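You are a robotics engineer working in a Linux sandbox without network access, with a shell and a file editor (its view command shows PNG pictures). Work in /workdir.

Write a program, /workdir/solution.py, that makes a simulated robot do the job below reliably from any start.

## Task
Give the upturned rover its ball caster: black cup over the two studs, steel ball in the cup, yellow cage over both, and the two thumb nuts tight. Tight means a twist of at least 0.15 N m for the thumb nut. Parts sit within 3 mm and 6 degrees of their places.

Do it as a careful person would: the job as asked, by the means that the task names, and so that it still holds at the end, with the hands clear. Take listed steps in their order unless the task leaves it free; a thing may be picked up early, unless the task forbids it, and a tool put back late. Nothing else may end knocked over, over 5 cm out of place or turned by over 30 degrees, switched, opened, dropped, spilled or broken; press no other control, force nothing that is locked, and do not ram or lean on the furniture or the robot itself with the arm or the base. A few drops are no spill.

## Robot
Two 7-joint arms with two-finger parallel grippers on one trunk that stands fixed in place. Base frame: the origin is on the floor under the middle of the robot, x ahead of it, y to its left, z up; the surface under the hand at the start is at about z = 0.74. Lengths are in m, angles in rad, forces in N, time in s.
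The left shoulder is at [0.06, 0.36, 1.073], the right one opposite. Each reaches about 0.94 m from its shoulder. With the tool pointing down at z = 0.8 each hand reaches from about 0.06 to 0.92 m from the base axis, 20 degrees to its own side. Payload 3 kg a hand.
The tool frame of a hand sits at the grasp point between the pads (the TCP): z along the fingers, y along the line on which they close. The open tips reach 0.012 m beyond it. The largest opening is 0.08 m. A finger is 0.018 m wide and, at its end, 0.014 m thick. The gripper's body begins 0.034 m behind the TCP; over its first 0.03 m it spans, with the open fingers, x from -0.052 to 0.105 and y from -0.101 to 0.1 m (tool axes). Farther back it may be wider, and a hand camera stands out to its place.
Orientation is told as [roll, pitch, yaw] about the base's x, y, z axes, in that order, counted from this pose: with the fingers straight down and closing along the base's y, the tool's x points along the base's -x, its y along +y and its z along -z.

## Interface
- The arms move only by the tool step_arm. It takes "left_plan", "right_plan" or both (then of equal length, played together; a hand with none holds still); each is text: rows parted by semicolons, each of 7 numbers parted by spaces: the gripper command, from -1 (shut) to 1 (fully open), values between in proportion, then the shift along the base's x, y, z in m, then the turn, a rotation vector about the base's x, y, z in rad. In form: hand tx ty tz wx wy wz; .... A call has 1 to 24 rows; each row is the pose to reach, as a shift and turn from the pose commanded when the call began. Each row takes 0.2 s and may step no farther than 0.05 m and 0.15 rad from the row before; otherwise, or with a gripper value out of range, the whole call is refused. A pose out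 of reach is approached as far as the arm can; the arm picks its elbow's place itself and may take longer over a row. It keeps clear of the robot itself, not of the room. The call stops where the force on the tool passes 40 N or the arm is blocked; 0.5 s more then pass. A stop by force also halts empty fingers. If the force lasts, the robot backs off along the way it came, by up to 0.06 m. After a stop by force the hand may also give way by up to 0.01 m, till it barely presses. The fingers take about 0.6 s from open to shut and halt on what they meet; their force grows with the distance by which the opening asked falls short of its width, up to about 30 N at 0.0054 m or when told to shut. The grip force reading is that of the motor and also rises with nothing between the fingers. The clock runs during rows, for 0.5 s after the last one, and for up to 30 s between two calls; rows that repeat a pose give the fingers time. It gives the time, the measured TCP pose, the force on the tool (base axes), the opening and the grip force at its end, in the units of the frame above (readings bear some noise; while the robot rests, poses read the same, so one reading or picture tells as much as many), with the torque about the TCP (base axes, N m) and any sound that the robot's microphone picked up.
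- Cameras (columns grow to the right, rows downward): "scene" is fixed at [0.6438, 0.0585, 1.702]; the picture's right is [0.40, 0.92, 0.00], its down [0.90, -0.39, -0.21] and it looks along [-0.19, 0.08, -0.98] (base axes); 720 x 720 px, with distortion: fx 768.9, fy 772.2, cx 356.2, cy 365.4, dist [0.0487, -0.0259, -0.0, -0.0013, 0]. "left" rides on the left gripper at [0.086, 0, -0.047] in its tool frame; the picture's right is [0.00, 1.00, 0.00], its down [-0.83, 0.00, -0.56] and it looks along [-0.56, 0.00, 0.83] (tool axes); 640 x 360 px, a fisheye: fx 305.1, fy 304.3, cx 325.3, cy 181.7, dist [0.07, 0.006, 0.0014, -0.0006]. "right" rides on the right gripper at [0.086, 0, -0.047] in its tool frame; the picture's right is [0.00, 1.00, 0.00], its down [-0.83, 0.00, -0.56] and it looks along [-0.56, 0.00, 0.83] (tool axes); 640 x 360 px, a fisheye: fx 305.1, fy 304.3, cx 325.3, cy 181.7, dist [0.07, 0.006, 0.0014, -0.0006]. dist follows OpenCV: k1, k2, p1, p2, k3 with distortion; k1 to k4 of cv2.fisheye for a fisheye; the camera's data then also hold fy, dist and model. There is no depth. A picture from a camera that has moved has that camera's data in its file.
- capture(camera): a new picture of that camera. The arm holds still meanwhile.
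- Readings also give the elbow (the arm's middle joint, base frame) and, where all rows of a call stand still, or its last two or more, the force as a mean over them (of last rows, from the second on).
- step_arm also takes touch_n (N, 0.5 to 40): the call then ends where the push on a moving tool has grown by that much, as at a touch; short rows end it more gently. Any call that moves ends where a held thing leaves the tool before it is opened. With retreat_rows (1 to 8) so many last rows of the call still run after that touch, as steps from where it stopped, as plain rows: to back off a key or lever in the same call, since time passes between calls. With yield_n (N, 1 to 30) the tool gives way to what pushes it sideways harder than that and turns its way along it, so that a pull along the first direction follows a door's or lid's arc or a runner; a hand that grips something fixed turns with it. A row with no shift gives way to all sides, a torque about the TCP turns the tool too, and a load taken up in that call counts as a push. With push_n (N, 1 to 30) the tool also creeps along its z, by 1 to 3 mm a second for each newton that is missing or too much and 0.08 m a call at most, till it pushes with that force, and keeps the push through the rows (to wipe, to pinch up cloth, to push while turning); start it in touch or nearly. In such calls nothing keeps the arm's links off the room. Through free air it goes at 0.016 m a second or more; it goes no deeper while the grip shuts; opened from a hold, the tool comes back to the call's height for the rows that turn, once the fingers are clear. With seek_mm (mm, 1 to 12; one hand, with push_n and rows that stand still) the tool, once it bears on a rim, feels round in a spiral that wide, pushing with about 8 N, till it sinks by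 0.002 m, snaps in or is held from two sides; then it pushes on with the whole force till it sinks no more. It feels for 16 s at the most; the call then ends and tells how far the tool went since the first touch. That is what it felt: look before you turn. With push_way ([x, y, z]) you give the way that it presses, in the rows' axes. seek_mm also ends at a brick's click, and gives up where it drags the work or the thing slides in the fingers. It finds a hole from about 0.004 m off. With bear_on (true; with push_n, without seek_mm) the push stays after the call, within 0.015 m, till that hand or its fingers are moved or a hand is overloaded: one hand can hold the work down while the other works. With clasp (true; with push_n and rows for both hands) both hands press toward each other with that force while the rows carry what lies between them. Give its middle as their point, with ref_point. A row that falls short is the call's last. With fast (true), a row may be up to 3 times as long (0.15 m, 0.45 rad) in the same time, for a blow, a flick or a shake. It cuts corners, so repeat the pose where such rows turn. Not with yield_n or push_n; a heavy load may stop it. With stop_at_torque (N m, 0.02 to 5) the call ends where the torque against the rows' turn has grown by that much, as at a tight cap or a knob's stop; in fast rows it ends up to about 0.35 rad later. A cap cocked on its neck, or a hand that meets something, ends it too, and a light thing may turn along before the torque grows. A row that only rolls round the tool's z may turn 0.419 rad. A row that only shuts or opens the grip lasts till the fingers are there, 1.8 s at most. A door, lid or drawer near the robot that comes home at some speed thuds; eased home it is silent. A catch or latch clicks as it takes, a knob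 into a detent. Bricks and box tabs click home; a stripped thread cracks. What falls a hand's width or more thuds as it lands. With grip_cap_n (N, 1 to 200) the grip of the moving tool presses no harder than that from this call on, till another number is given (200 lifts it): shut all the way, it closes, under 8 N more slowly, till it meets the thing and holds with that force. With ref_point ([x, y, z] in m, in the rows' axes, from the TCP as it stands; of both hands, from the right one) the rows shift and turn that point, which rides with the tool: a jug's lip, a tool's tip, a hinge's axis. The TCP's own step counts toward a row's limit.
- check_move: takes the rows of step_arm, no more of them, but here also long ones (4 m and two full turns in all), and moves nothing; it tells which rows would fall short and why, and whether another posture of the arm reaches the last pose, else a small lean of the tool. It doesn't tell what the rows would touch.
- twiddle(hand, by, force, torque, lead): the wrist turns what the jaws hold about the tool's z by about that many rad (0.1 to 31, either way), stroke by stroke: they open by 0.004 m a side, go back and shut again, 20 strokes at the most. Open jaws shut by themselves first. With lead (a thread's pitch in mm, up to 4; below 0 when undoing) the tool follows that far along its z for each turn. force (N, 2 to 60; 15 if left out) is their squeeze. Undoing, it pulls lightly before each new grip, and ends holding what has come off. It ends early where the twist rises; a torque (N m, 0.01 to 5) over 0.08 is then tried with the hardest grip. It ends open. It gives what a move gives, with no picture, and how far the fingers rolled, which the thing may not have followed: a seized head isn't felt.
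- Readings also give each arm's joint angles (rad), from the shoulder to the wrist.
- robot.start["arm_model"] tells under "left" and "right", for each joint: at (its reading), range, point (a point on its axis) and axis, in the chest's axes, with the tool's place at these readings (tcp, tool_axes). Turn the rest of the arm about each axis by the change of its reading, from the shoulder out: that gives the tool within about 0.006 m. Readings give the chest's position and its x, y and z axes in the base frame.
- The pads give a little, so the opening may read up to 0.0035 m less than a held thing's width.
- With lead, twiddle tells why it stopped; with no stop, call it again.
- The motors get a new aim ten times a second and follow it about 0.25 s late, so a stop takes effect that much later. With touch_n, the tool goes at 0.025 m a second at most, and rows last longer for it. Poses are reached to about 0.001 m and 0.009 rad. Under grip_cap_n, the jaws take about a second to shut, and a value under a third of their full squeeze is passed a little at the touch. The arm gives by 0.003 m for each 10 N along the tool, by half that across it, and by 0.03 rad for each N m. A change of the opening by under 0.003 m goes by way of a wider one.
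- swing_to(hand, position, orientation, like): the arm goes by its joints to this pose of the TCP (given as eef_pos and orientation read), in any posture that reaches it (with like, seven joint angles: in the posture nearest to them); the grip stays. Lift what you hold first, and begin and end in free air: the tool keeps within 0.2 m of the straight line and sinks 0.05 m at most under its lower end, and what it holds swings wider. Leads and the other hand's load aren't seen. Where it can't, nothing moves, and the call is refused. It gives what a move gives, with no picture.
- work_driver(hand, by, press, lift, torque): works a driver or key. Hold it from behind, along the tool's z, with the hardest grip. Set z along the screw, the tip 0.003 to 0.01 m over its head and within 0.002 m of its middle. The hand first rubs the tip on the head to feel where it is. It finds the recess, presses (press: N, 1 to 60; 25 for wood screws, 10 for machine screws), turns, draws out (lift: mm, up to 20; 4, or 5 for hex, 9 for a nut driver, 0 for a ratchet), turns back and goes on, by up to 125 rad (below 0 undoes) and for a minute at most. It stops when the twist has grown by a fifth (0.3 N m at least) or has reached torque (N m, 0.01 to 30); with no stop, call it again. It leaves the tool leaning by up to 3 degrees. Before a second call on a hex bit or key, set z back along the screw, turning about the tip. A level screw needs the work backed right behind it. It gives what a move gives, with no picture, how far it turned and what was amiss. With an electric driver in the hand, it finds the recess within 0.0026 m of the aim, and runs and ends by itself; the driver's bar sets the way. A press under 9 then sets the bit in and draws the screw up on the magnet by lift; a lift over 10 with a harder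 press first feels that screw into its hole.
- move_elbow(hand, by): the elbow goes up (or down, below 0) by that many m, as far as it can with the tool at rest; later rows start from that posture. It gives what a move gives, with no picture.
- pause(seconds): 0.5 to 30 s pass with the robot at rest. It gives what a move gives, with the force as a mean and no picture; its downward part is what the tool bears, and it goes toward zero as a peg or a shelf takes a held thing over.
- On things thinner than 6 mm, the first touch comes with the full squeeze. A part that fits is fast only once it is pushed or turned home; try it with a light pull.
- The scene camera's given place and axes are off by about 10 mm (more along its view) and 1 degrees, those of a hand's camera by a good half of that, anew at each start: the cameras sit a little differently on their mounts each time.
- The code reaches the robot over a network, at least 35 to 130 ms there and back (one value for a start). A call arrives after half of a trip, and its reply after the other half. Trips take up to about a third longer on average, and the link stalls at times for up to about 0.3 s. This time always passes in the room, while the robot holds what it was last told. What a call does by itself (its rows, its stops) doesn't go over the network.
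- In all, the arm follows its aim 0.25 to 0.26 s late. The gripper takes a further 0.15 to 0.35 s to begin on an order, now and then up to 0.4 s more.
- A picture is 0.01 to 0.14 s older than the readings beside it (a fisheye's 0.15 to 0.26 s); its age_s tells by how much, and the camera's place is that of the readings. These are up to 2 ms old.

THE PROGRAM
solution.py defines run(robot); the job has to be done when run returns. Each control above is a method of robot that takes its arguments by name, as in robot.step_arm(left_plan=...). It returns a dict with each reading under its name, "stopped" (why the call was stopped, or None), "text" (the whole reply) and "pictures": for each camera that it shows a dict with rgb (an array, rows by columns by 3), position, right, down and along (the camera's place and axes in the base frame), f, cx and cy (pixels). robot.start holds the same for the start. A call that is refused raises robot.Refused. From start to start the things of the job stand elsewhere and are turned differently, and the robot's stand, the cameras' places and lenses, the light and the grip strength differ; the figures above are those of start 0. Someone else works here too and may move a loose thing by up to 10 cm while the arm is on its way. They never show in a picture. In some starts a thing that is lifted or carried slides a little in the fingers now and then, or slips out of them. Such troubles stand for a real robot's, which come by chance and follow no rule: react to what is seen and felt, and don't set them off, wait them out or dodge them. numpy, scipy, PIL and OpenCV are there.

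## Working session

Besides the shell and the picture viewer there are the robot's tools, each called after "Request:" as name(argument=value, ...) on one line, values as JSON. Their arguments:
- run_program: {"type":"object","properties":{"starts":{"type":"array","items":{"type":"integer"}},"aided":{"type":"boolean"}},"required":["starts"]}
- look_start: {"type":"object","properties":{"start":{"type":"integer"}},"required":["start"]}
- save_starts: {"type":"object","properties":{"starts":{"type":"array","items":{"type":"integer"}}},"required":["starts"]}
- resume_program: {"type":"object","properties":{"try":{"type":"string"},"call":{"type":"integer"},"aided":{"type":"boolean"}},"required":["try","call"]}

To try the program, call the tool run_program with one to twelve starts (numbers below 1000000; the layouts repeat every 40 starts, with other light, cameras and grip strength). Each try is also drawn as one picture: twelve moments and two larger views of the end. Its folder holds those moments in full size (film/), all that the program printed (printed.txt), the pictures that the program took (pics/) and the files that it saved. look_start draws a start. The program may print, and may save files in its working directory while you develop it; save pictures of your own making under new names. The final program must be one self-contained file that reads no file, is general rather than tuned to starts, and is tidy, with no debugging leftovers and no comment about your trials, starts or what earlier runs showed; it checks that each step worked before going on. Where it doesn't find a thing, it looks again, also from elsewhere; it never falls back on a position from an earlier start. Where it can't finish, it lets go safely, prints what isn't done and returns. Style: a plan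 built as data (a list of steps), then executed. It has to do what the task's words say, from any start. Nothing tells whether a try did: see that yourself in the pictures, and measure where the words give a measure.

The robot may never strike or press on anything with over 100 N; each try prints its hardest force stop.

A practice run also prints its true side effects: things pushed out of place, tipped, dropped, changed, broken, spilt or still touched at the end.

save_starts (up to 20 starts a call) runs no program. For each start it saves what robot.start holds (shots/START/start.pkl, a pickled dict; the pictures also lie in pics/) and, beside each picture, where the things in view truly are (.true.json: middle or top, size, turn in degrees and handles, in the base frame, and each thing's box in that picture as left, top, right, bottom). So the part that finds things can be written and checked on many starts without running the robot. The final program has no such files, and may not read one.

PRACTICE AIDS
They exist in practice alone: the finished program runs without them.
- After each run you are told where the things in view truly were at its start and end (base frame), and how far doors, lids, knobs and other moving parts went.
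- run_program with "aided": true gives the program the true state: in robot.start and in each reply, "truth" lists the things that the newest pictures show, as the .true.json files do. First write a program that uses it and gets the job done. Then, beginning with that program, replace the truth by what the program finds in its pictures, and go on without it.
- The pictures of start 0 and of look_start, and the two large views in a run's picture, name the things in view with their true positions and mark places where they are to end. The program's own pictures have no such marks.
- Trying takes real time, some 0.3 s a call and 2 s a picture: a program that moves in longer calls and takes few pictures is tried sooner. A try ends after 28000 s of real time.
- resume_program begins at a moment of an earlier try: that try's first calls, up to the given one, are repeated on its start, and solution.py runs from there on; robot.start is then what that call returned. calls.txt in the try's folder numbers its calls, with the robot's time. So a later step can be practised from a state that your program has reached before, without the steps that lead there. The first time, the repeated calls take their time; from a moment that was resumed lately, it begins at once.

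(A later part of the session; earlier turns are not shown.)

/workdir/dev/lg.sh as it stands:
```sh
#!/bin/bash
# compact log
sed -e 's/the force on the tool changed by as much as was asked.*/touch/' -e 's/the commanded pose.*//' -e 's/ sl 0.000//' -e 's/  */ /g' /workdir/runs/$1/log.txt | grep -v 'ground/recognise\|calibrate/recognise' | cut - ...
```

Request:
run_program(starts=[11,25,26,29,30,34,35,36], aided=true)

```text
start 11: the program ran to its end; ended at 594 s after 336 calls; force stops 0; side effects: none; picture: runs/025_start11/film.png
truly, at the start (base frame, m): upturned rover middle [0.65, -0.131, 0.787], turned -52.0 degrees; caster cup middle [0.688, 0.2, 0.757], turned -90.0 degrees; steel ball middle [0.766, 0.265, 0.753], turned -70.0 degrees; caster cage middle [0.622, 0.162, 0.763], turned 85.0 degrees; thumb nut middle [0.522, 0.12, 0.746], turned -148.0 degrees; thumb nut middle [0.775, 0.166, 0.746], turned 7.0 degrees; caster parts board middle [0.64, 0.16, 0.745], turned -90.0 degrees; model wheel middle [0.844, -0.2, 0.755], turned -58.0 degrees; thirty-six-tooth gear middle [0.83, -0.039, 0.747], turned -78.0 degrees; wheels tray middle [0.87, -0.2, 0.76], turned -90.0 degrees; model wheel middle [0.896, -0.14, 0.755], turned -52.0 degrees; nine-hole beam middle [0.81, -0.36, 0.745], turned -28.0 degrees; model wheel middle [0.896, -0.26, 0.755], turned -62.0 degrees; twenty-four-tooth gear middle [0.83, 0.02, 0.747], turned -50.0 degrees; memory stick middle [0.784, 0.334, 0.744], turned -70.0 degrees; gears tray middle [0.86, 0.02, 0.76], turned -90.0 degrees
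truly, at the end (base frame, m): upturned rover middle [0.65, -0.131, 0.787], turned -53.0 degrees; caster cup middle [0.605, -0.164, 0.802], turned -53.0 degrees; steel ball middle [0.605, -0.164, 0.822], turned -1.0 degrees; caster cage middle [0.605, -0.164, 0.814], turned -53.0 degrees; thumb nut middle [0.574, -0.122, 0.808], turned 141.0 degrees; thumb nut middle [0.636, -0.206, 0.808], turned 22.0 degrees; main mouse middle [0.666, 0.524, 0.761], turned -48.0 degrees; hard mouse pad middle [0.637, 0.543, 0.741], turned -87.0 degrees
truly, parts that move: main mouse second button slides from 0 (shut) to 1 (open) mm: -0 at the start, -0 to -0 on the way, -0 at the end; main mouse wheel turns from 0 (shut) to 360 (open) degrees: -0 at the start, -0 to -0 on the way, -0 at the end; tower power button slides from 0 (shut) to 2 (open) mm: -0 at the start, -0 to -0 on the way, -0 at the end
  the first nut holds against 0.30 N m, -0.0 mm above the cage
  the second nut holds against 0.30 N m, 0.1 mm above the cage
The caster is fitted and both nuts are tight.

start 25: the program ran to its end; ended at 598 s after 333 calls; force stops 1, the hardest at 40 N; side effects: none; picture: runs/025_start25/film.png
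truly, at the start (base frame, m): upturned rover middle [0.676, -0.033, 0.787], turned -82.0 degrees; caster cup middle [0.659, 0.325, 0.757], turned -92.0 degrees; steel ball middle [0.541, 0.062, 0.753], turned -101.0 degrees; caster cage middle [0.569, 0.328, 0.763], turned -92.0 degrees; thumb nut middle [0.739, 0.324, 0.746], turned 74.0 degrees; thumb nut middle [0.542, 0.224, 0.751], turned 9.0 degrees; nine-hole beam middle [0.81, -0.26, 0.745], turned -28.0 degrees; caster parts board middle [0.61, 0.287, 0.745], turned -92.0 degrees; model wheel middle [0.844, -0.1, 0.755], turned -58.0 degrees; thirty-six-tooth gear middle [0.84, -0.34, 0.743], turned -90.0 degrees; wheels tray middle [0.87, -0.1, 0.76], turned -90.0 degrees; model wheel middle [0.896, -0.16, 0.755], turned -62.0 degrees; model wheel middle [0.896, -0.04, 0.755], turned -52.0 degrees; thirty-six-tooth gear middle [0.83, 0.061, 0.747], turned -78.0 degrees; generator crank middle [0.913, -0.5, 0.823], turned to -0.0 degrees (shut 0.0, open 360.0); eject button middle [0.791, 0.571, 1.014], slid to -0.0 (shut 0.0, open 0.002)
truly, at the end (base frame, m): upturned rover middle [0.671, -0.032, 0.787], turned -86.0 degrees; caster cup middle [0.615, -0.036, 0.802], turned -86.0 degrees; steel ball middle [0.615, -0.036, 0.822], turned -52.0 degrees; caster cage middle [0.616, -0.036, 0.814], turned -86.0 degrees; thumb nut middle [0.619, -0.088, 0.808], turned -21.0 degrees; thumb nut middle [0.612, 0.016, 0.808], turned -97.0 degrees; caster parts board middle [0.61, 0.287, 0.745], turned -92.0 degrees; eject button middle [0.791, 0.571, 1.014], slid to -0.0 (shut 0.0, open 0.002)
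truly, parts that move: generator crank turns from 0 (shut) to 360 (open) degrees: -0 at the start, -0 to -0 on the way, -0 at the end; eject button slides from 0 (shut) to 2 (open) mm: -0 at the start, -0 to -0 on the way, -0 at the end; main mouse second button slides from 0 (shut) to 1 (open) mm: -0 at the start, -0 to -0 on the way, -0 at the end; main mouse wheel turns from 0 (shut) to 360 (open) degrees: -0 at the start, -0 to -0 on the way, -0 at the end; main mouse main button slides from 0 (shut) to 1 (open) mm: -0 at the start, -0 to -0 on the way, -0 at the end; tower power button slides from 0 (shut) to 2 (open) mm: -0 at the start, -0 to -0 on the way, -0 at the end
  the cup is not where it was
  the first nut holds against 0.27 N m, 0.1 mm above the cage
  the second nut holds against 0.32 N m, 0.1 mm above the cage
The caster is fitted and both nuts are tight.

start 26: the program ran to its end; ended at 572 s after 334 calls; force stops 0; side effects: none; picture: runs/025_start26/film.png
truly, at the start (base frame, m): upturned rover middle [0.686, -0.122, 0.787], turned 144.0 degrees; caster cup middle [0.71, 0.211, 0.757], turned -107.0 degrees; steel ball middle [0.749, 0.04, 0.753], turned -39.0 degrees; caster cage middle [0.633, 0.252, 0.763], turned -90.0 degrees; thumb nut middle [0.815, 0.321, 0.746], turned -161.0 degrees; thumb nut middle [0.655, 0.111, 0.751], turned 35.0 degrees; caster parts board middle [0.674, 0.212, 0.745], turned -90.0 degrees; nine-hole beam middle [0.86, -0.31, 0.745], turned -28.0 degrees; thirty-six-tooth gear middle [0.89, -0.39, 0.743], turned -90.0 degrees; model wheel middle [0.894, -0.15, 0.755], turned -58.0 degrees
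truly, at the end (base frame, m): upturned rover middle [0.69, -0.122, 0.787], turned 143.0 degrees; caster cup middle [0.723, -0.077, 0.802], turned 144.0 degrees; steel ball middle [0.723, -0.077, 0.822], turned -74.0 degrees; caster cage middle [0.723, -0.077, 0.814], turned -36.0 degrees; thumb nut middle [0.682, -0.046, 0.808], turned -174.0 degrees; thumb nut middle [0.765, -0.109, 0.808], turned 54.0 degrees
truly, parts that move: eject button slides from 0 (shut) to 2 (open) mm: -0 at the start, -0 to -0 on the way, -0 at the end; main mouse second button slides from 0 (shut) to 1 (open) mm: -0 at the start, -0 to -0 on the way, -0 at the end; main mouse wheel turns from 0 (shut) to 360 (open) degrees: -0 at the start, -0 to -0 on the way, -0 at the end; main mouse main button slides from 0 (shut) to 1 (open) mm: -0 at the start, -0 to -0 on the way, -0 at the end; tower power button slides from 0 (shut) to 2 (open) mm: -0 at the start, -0 to -0 on the way, -0 at the end
  the first nut holds against 0.25 N m, 0.0 mm above the cage
  the hand touched something on its way down to the second nut
  the second nut holds against 0.30 N m, -0.1 mm above the cage
The caster is fitted and both nuts are tight.

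start 29: the program ran to its end; ended at 588 s after 332 calls; force stops 1, the hardest at 40 N; side effects: none; picture: runs/025_start29/film.png
truly, at the start (base frame, m): upturned rover middle [0.669, -0.022, 0.787], turned -98.0 degrees; caster cup middle [0.69, 0.293, 0.757], turned -101.0 degrees; steel ball middle [0.523, 0.3, 0.753], turned 86.0 degrees; caster cage middle [0.626, 0.3, 0.763], turned -93.0 degrees; thumb nut middle [0.538, 0.086, 0.746], turned 112.0 degrees; thumb nut middle [0.533, 0.033, 0.746], turned -44.0 degrees; caster parts board middle [0.665, 0.258, 0.745], turned -93.0 degrees; eject button middle [0.791, 0.571, 1.014], slid to -0.0 (shut 0.0, open 0.002); fifteen-hole beam middle [0.828, 0.334, 0.749], turned -88.0 degrees; memory stick middle [0.784, 0.434, 0.744], turned -70.0 degrees; forty-tooth gear middle [0.83, 0.179, 0.747], turned -126.0 degrees; eleven-hole beam middle [0.856, 0.34, 0.749], turned -91.0 degrees; nine-hole beam middle [0.81, -0.26, 0.745], turned -28.0 degrees; model wheel middle [0.844, -0.1, 0.755], turned -58.0 degrees; beams tray middle [0.87, 0.34, 0.76], turned -90.0 degrees; twenty-four-tooth gear middle [0.83, 0.12, 0.747], turned -50.0 degrees
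truly, at the end (base frame, m): upturned rover middle [0.669, -0.02, 0.787], turned -100.0 degrees; caster cup middle [0.614, -0.011, 0.802], turned -100.0 degrees; steel ball middle [0.614, -0.011, 0.822], turned 77.0 degrees; caster cage middle [0.614, -0.01, 0.814], turned -100.0 degrees; thumb nut middle [0.605, -0.062, 0.808], turned 168.0 degrees; thumb nut middle [0.623, 0.041, 0.808], turned -150.0 degrees
truly, parts that move: eject button slides from 0 (shut) to 2 (open) mm: -0 at the start, -0 to -0 on the way, -0 at the end; main mouse second button slides from 0 (shut) to 1 (open) mm: -0 at the start, -0 to -0 on the way, -0 at the end; main mouse wheel turns from 0 (shut) to 360 (open) degrees: -0 at the start, -0 to -0 on the way, -0 at the end; main mouse main button slides from 0 (shut) to 1 (open) mm: -0 at the start, -0 to -0 on the way, -0 at the end
  the first nut holds against 0.33 N m, 0.2 mm above the cage
  the nut is not where it was
  the second nut holds against 0.28 N m, -0.1 mm above the cage
The caster is fitted and both nuts are tight.

start 30: the program ran to its end; ended at 541 s after 332 calls; force stops 1, the hardest at 40 N; side effects: rover on the floor; picture: runs/025_start30/film.png
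truly, at the start (base frame, m): upturned rover middle [0.631, -0.11, 0.787], turned 98.0 degrees; caster cup middle [0.689, 0.23, 0.757], turned 105.0 degrees; steel ball middle [0.706, 0.034, 0.753], turned 34.0 degrees; caster cage middle [0.598, 0.25, 0.763], turned -90.0 degrees; thumb nut middle [0.765, 0.158, 0.746], turned 52.0 degrees; thumb nut middle [0.522, 0.186, 0.746], turned 147.0 degrees; caster parts board middle [0.64, 0.21, 0.745], turned -90.0 degrees; nine-hole beam middle [0.81, -0.31, 0.745], turned -28.0 degrees; model wheel middle [0.844, -0.15, 0.755], turned -58.0 degrees; thirty-six-tooth gear middle [0.84, -0.39, 0.743], turned -90.0 degrees; wheels tray middle [0.87, -0.15, 0.76], turned -90.0 degrees; model wheel middle [0.896, -0.21, 0.755], turned -62.0 degrees
truly, at the end (base frame, m): upturned rover middle [0.194, 0.575, 0.047], turned -131.0 degrees; caster cup middle [0.151, 0.611, 0.062], turned -130.0 degrees; steel ball middle [0.151, 0.611, 0.082], turned 161.0 degrees; caster cage middle [0.151, 0.611, 0.074], turned 50.0 degrees; thumb nut middle [0.186, 0.651, 0.068], turned -177.0 degrees; thumb nut middle [0.118, 0.572, 0.074], turned 168.0 degrees
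truly, parts that move: main mouse second button slides from 0 (shut) to 1 (open) mm: -0 at the start, -0 to -0 on the way, -0 at the end; main mouse wheel turns from 0 (shut) to 360 (open) degrees: -0 at the start, -0 to -0 on the way, -0 at the end; main mouse main button slides from 0 (shut) to 1 (open) mm: -0 at the start, -0 to -0 on the way, -0 at the end; tower power button slides from 0 (shut) to 2 (open) mm: -0 at the start, -0 to -0 on the way, -0 at the end; eject button slides from 0 (shut) to 2 (open) mm: -0 at the start, -0 to -0 on the way, -0 at the end; disc tray slides from 0 (shut) to 140 (open) mm: 0 at the start, 0 to 0 on the way, 0 at the end
  the first nut holds against 0.32 N m, 0.1 mm above the cage
  the second nut stopped 12.5 mm from its seat; lining it up again
  the second nut stopped 5.7 mm from its seat; lining it up again
  the nut slipped out
  the rover does not show from close by
  there is no room to slide the rover
  there is no room to slide the rover
  there is no room to slide the rover
  there is no room to slide the rover
  there is no room to slide the rover
  there is no room to slide the rover
Not done: put the second nut on its stud; tighten the second nut

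start 34: the program ran to its end; ended at 1381 s after 744 calls; force stops 0; side effects: none; picture: runs/025_start34/film.png
truly, at the start (base frame, m): upturned rover middle [0.612, -0.124, 0.787], turned 72.0 degrees; caster cup middle [0.602, 0.271, 0.757], turned -166.0 degrees; steel ball middle [0.554, 0.177, 0.758], turned -7.0 degrees; caster cage middle [0.475, 0.285, 0.758], turned 89.0 degrees; thumb nut middle [0.713, 0.197, 0.746], turned -88.0 degrees; thumb nut middle [0.635, 0.042, 0.746], turned -168.0 degrees; caster parts board middle [0.59, 0.21, 0.745], turned -90.0 degrees; nine-hole beam middle [0.76, -0.31, 0.745], turned -28.0 degrees; model wheel middle [0.794, -0.15, 0.755], turned -58.0 degrees; memory stick middle [0.734, 0.384, 0.744], turned -70.0 degrees; wheels tray middle [0.82, -0.15, 0.76], turned -90.0 degrees; model wheel middle [0.846, -0.21, 0.755], turned -62.0 degrees; programming lead plug middle [0.731, 0.619, 0.968], turned -90.0 degrees; thirty-six-tooth gear middle [0.79, -0.39, 0.743], turned -90.0 degrees; fifteen-hole beam middle [0.778, 0.284, 0.749], turned -88.0 degrees; main mouse middle [0.616, 0.574, 0.761], turned -48.0 degrees
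truly, at the end (base frame, m): upturned rover middle [0.612, -0.124, 0.787], turned 72.0 degrees; caster cup middle [0.665, -0.141, 0.802], turned 72.0 degrees; steel ball middle [0.665, -0.141, 0.822], turned 82.0 degrees; caster cage middle [0.508, 0.291, 0.768], turned 102.0 degrees; thumb nut middle [0.713, 0.197, 0.746], turned -88.0 degrees; thumb nut middle [0.635, 0.042, 0.746], turned -168.0 degrees; main mouse middle [0.616, 0.574, 0.761], turned -48.0 degrees; hard mouse pad middle [0.587, 0.593, 0.741], turned -87.0 degrees; main mouse main button middle [0.626, 0.603, 0.767], slid to -0.0 (shut 0.0, open 0.001); main mouse wheel middle [0.637, 0.593, 0.767], turned to -0.0 degrees (shut 0.0, open 360.0); main mouse second button middle [0.646, 0.581, 0.767], slid to -0.0 (shut 0.0, open 0.001); caster parts board middle [0.59, 0.21, 0.745], turned -90.0 degrees
truly, parts that move: main mouse main button slides from 0 (shut) to 1 (open) mm: -0 at the start, -0 to -0 on the way, -0 at the end; main mouse second button slides from 0 (shut) to 1 (open) mm: -0 at the start, -0 to -0 on the way, -0 at the end; main mouse wheel turns from 0 (shut) to 360 (open) degrees: -0 at the start, -0 to -0 on the way, -0 at the end; tower power button slides from 0 (shut) to 2 (open) mm: -0 at the start, -0 to -0 on the way, -0 at the end; eject button slides from 0 (shut) to 2 (open) mm: -0 at the start, -0 to -0 on the way, -0 at the end; generator crank turns from 0 (shut) to 360 (open) degrees: -0 at the start, -0 to -0 on the way, -0 at the end; kitchen scale tare button slides from 0 (shut) to 2 (open) mm: -0 at the start, -0 to -0 on the way, -0 at the end
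  the cage slipped out
  no cage is to be seen
  no cage is to be seen
  no cage is to be seen
  no cage is to be seen
  no cage is to be seen
  no cage is to be seen
  no cage is to be seen
Not done: put the cage over both; put the first nut on its stud; tighten the first nut; put the second nut on its stud; tighten the second nut

start 35: the program ran to its end; ended at 558 s after 333 calls; force stops 0; side effects: none; picture: runs/025_start35/film.png
truly, at the start (base frame, m): upturned rover middle [0.649, -0.071, 0.787], turned 148.0 degrees; caster cup middle [0.654, 0.242, 0.757], turned 89.0 degrees; steel ball middle [0.769, 0.329, 0.753], turned 69.0 degrees; caster cage middle [0.598, 0.3, 0.763], turned -90.0 degrees; thumb nut middle [0.753, 0.159, 0.746], turned -45.0 degrees; thumb nut middle [0.516, 0.165, 0.746], turned -104.0 degrees; eject button middle [0.791, 0.571, 1.014], slid to -0.0 (shut 0.0, open 0.002); model wheel middle [0.844, -0.1, 0.755], turned -58.0 degrees; nine-hole beam middle [0.81, -0.26, 0.745], turned -28.0 degrees; caster parts board middle [0.64, 0.26, 0.745], turned -90.0 degrees; wheels tray middle [0.87, -0.1, 0.76], turned -90.0 degrees; model wheel middle [0.896, -0.16, 0.755], turned -62.0 degrees; disc tray middle [0.858, 0.632, 1.036], slid to 0.0 (shut 0.0, open 0.14); programming lead plug middle [0.781, 0.669, 0.968], turned -90.0 degrees; model wheel middle [0.896, -0.04, 0.755], turned -52.0 degrees; thirty-six-tooth gear middle [0.84, -0.34, 0.743], turned -90.0 degrees
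truly, at the end (base frame, m): upturned rover middle [0.649, -0.069, 0.787], turned 149.0 degrees; caster cup middle [0.677, -0.02, 0.802], turned -31.0 degrees; steel ball middle [0.677, -0.02, 0.822], turned -81.0 degrees; caster cage middle [0.677, -0.02, 0.814], turned -31.0 degrees; thumb nut middle [0.722, -0.047, 0.808], turned -96.0 degrees; thumb nut middle [0.632, 0.006, 0.808], turned -160.0 degrees
truly, parts that move: eject button slides from 0 (shut) to 2 (open) mm: -0 at the start, -0 to -0 on the way, -0 at the end; disc tray slides from 0 (shut) to 140 (open) mm: 0 at the start, 0 to 0 on the way, 0 at the end; main mouse second button slides from 0 (shut) to 1 (open) mm: -0 at the start, -0 to -0 on the way, -0 at the end; main mouse wheel turns from 0 (shut) to 360 (open) degrees: -0 at the start, -0 to -0 on the way, -0 at the end; main mouse main button slides from 0 (shut) to 1 (open) mm: -0 at the start, -0 to -0 on the way, -0 at the end
  the hand touched something beside the ball; choosing another grasp
  the cage stopped -0.8 mm from its seat; lining it up again
  the cage stopped -1.0 mm from its seat; lining it up again
  the first nut holds against 0.36 N m, -0.1 mm above the cage
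  the second nut holds against 0.30 N m, -0.1 mm above the cage
The caster is fitted and both nuts are tight.

start 36: the program ran to its end; ended at 537 s after 307 calls; force stops 0; side effects: none; picture: runs/025_start36/film.png
truly, at the start (base frame, m): upturned rover middle [0.656, -0.082, 0.787], turned -2.0 degrees; caster cup middle [0.688, 0.3, 0.757], turned -90.0 degrees; steel ball middle [0.658, 0.07, 0.753], turned -87.0 degrees; caster cage middle [0.609, 0.279, 0.763], turned 92.0 degrees; thumb nut middle [0.756, 0.185, 0.746], turned -113.0 degrees; thumb nut middle [0.531, 0.334, 0.746], turned -80.0 degrees; caster parts board middle [0.64, 0.26, 0.745], turned -90.0 degrees; nine-hole beam middle [0.81, -0.26, 0.745], turned -28.0 degrees
truly, at the end (base frame, m): upturned rover middle [0.654, -0.085, 0.787], turned -5.0 degrees; caster cup middle [0.649, -0.141, 0.802], turned -5.0 degrees; steel ball middle [0.649, -0.141, 0.822], turned -18.0 degrees; caster cage middle [0.649, -0.141, 0.814], turned 175.0 degrees; thumb nut middle [0.598, -0.136, 0.808], turned -141.0 degrees; thumb nut middle [0.701, -0.145, 0.808], turned 162.0 degrees
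truly, parts that move: main mouse second button slides from 0 (shut) to 1 (open) mm: -0 at the start, -0 to -0 on the way, -0 at the end; main mouse wheel turns from 0 (shut) to 360 (open) degrees: -0 at the start, -0 to -0 on the way, -0 at the end; main mouse main button slides from 0 (shut) to 1 (open) mm: -0 at the start, -0 to -0 on the way, -0 at the end
  the first nut holds against 0.36 N m, 0.1 mm above the cage
  the second nut holds against 0.31 N m, 0.2 mm above the cage
The caster is fitted and both nuts are tight.
```

```bash
cd /workdir; ls runs | tail -20; dev/lg.sh 025_start30 220 | tail -80
```

```text
023_start2
023_start22
023_start32
023_start33
023_start38
023_start7
024_start11
024_start16
024_start20
024_start27
024_start38
024_start9
025_start11
025_start25
025_start26
025_start29
025_start30
025_start34
025_start35
025_start36
 #271 t=446.7 ['stops so far: 1, the hardest at 40 N']
 #272 t=447.8 ['stops so far: 1, the hardest at 40 N']
 #274 t=450.9 ['stops so far: 1, the hardest at 40 N']
 #275 t=452.0 ['stops so far: 1, the hardest at 40 N']
 #277 t=455.5 ['stops so far: 1, the hardest at 40 N']
 #278 t=458.0 ['stops so far: 1, the hardest at 40 N']
 #279 t=459.1 ['stops so far: 1, the hardest at 40 N']
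 #281 t=462.8 ['stops so far: 1, the hardest at 40 N']
 #282 t=466.3 ['stops so far: 1, the hardest at 40 N']
 #283 t=467.4 ['stops so far: 1, the hardest at 40 N']
 #285 t=471.6 ['stops so far: 1, the hardest at 40 N']
 #286 t=474.1 ['stops so far: 1, the hardest at 40 N']
 #287 t=475.1 ['stops so far: 1, the hardest at 40 N']
 fit recognise/recognise rover ['475l'] sup 0.20 at [ 0.8357 -0.03 0.79 ] yaw -0.735 moved [14.7 -1.7 0. ] err [ 683.9 -641.7 0. ]
 #289 t=480.3 ['stops so far: 1, the hardest at 40 N']
 #291 t=484.7 ['stops so far: 1, the hardest at 40 N']
 #292 t=485.8 ['stops so far: 1, the hardest at 40 N']
 #294 t=489.3 ['stops so far: 1, the hardest at 40 N']
 #295 t=490.4 ['stops so far: 1, the hardest at 40 N']
 #297 t=493.5 ['stops so far: 1, the hardest at 40 N']
 #298 t=496.9 ['stops so far: 1, the hardest at 40 N']
 #299 t=498.0 ['stops so far: 1, the hardest at 40 N']
 #301 t=502.4 ['stops so far: 1, the hardest at 40 N']
 #302 t=505.9 ['stops so far: 1, the hardest at 40 N']
 #303 t=506.9 ['stops so far: 1, the hardest at 40 N']
 the rover does not show from close by
 #305 t=510.9 ['stops so far: 1, the hardest at 40 N']
 #306 t=512.0 ['stops so far: 1, the hardest at 40 N']
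 #307 t=513.7 ['stops so far: 1, the hardest at 40 N']
 #308 t=514.8 ['stops so far: 1, the hardest at 40 N']
 fit recognise/recognise nut ['514l'] sup 0.21 at [0.8554 0.1231 0.79 ] yaw -0.000 moved [-2.4 -1.2 -0. ] err [ 669.4 -527.9 728. ]
 fit tilted/fit_on_rim nut ['514l'] sup 0.58 at [0.8566 0.1167 0.8024] yaw 2.360 sl 1.571 moved [-1.2 -7.6 12.4] err [ 670.6 -534.3 740.4]
 rover shift None
 there is no room to slide the rover
 #310 t=516.5 ['stops so far: 1, the hardest at 40 N']
 #311 t=517.5 ['stops so far: 1, the hardest at 40 N']
 #312 t=518.5 ['stops so far: 1, the hardest at 40 N']
 fit recognise/recognise nut ['518l'] sup 0.21 at [0.8554 0.125 0.79 ] yaw 2.360 moved [-2.5 0.6 -0. ] err [ 669.4 -526. 728. ]
 fit tilted/fit_on_rim nut ['518l'] sup 0.58 at [0.8564 0.1168 0.8023] yaw 2.353 sl 1.571 moved [-1.5 -7.6 12.3] err [ 670.4 -534.2 740.3]
 rover shift None
 there is no room to slide the rover
 #314 t=520.2 ['stops so far: 1, the hardest at 40 N']
 #315 t=521.2 ['stops so far: 1, the hardest at 40 N']
 #316 t=522.3 ['stops so far: 1, the hardest at 40 N']
 fit recognise/recognise nut ['522l'] sup 0.21 at [0.8554 0.1241 0.79 ] yaw 2.353 moved [-2.4 -0.2 -0. ] err [ 669.4 -526.9 728. ]
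 fit tilted/fit_on_rim nut ['522l'] sup 0.62 at [0.8565 0.1168 0.8023] yaw 2.357 sl 1.571 moved [-1.4 -7.5 12.3] err [ 670.5 -534.2 740.3]
 rover shift None
 there is no room to slide the rover
 #318 t=523.9 ['stops so far: 1, the hardest at 40 N']
 #319 t=525.0 ['stops so far: 1, the hardest at 40 N']
 #320 t=526.0 ['stops so far: 1, the hardest at 40 N']
 fit recognise/recognise nut ['526l'] sup 0.21 at [0.8553 0.1243 0.79 ] yaw 2.357 moved [-2.6 -0.1 -0. ] err [ 669.3 -526.7 728. ]
 fit tilted/fit_on_rim nut ['526l'] sup 0.58 at [0.8571 0.1171 0.8023] yaw 2.484 sl 1.571 moved [-0.7 -7.3 12.3] err [ 671.1 -533.9 740.3]
 rover shift None
 there is no room to slide the rover
 #322 t=527.6 ['stops so far: 1, the hardest at 40 N']
 #323 t=528.8 ['stops so far: 1, the hardest at 40 N']
 #324 t=529.9 ['stops so far: 1, the hardest at 40 N']
 fit recognise/recognise nut ['529l'] sup 0.21 at [0.8553 0.1242 0.79 ] yaw 2.484 moved [-2.5 -0.2 -0. ] err [ 669.3 -526.8 728. ]
 fit tilted/fit_on_rim nut ['529l'] sup 0.62 at [0.8565 0.117 0.8023] yaw 2.362 sl 1.571 moved [-1.2 -7.4 12.3] err [ 670.5 -534. 740.3]
 rover shift None
 there is no room to slide the rover
 #326 t=531.5 ['stops so far: 1, the hardest at 40 N']
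 #327 t=532.6 ['stops so far: 1, the hardest at 40 N']
 #328 t=533.6 ['stops so far: 1, the hardest at 40 N']
 fit recognise/recognise nut ['533l'] sup 0.17 at [0.8554 0.1243 0.79 ] yaw 2.362 moved [-2.5 -0.1 -0. ] err [ 669.4 -526.7 728. ]
 fit tilted/fit_on_rim nut ['533l'] sup 0.58 at [0.8565 0.1171 0.8023] yaw 2.345 sl 1.571 moved [-1.4 -7.3 12.3] err [ 670.5 -533.9 740.3]
 rover shift None
 there is no room to slide the rover
== #329 t=533.6
let go
 #330 t=535.2 ['stops so far: 1, the hardest at 40 N']
 #331 t=536.3 ['stops so far: 1, the hardest at 40 N']
== #331 t=536.3
leave the rover where it stood
== #331 t=536.3
take the hands away
 #332 t=540.6 ['stops so far: 1, the hardest at 40 N']
Not done: put the second nut on its stud; tighten the second nut
end 332 540.6
```

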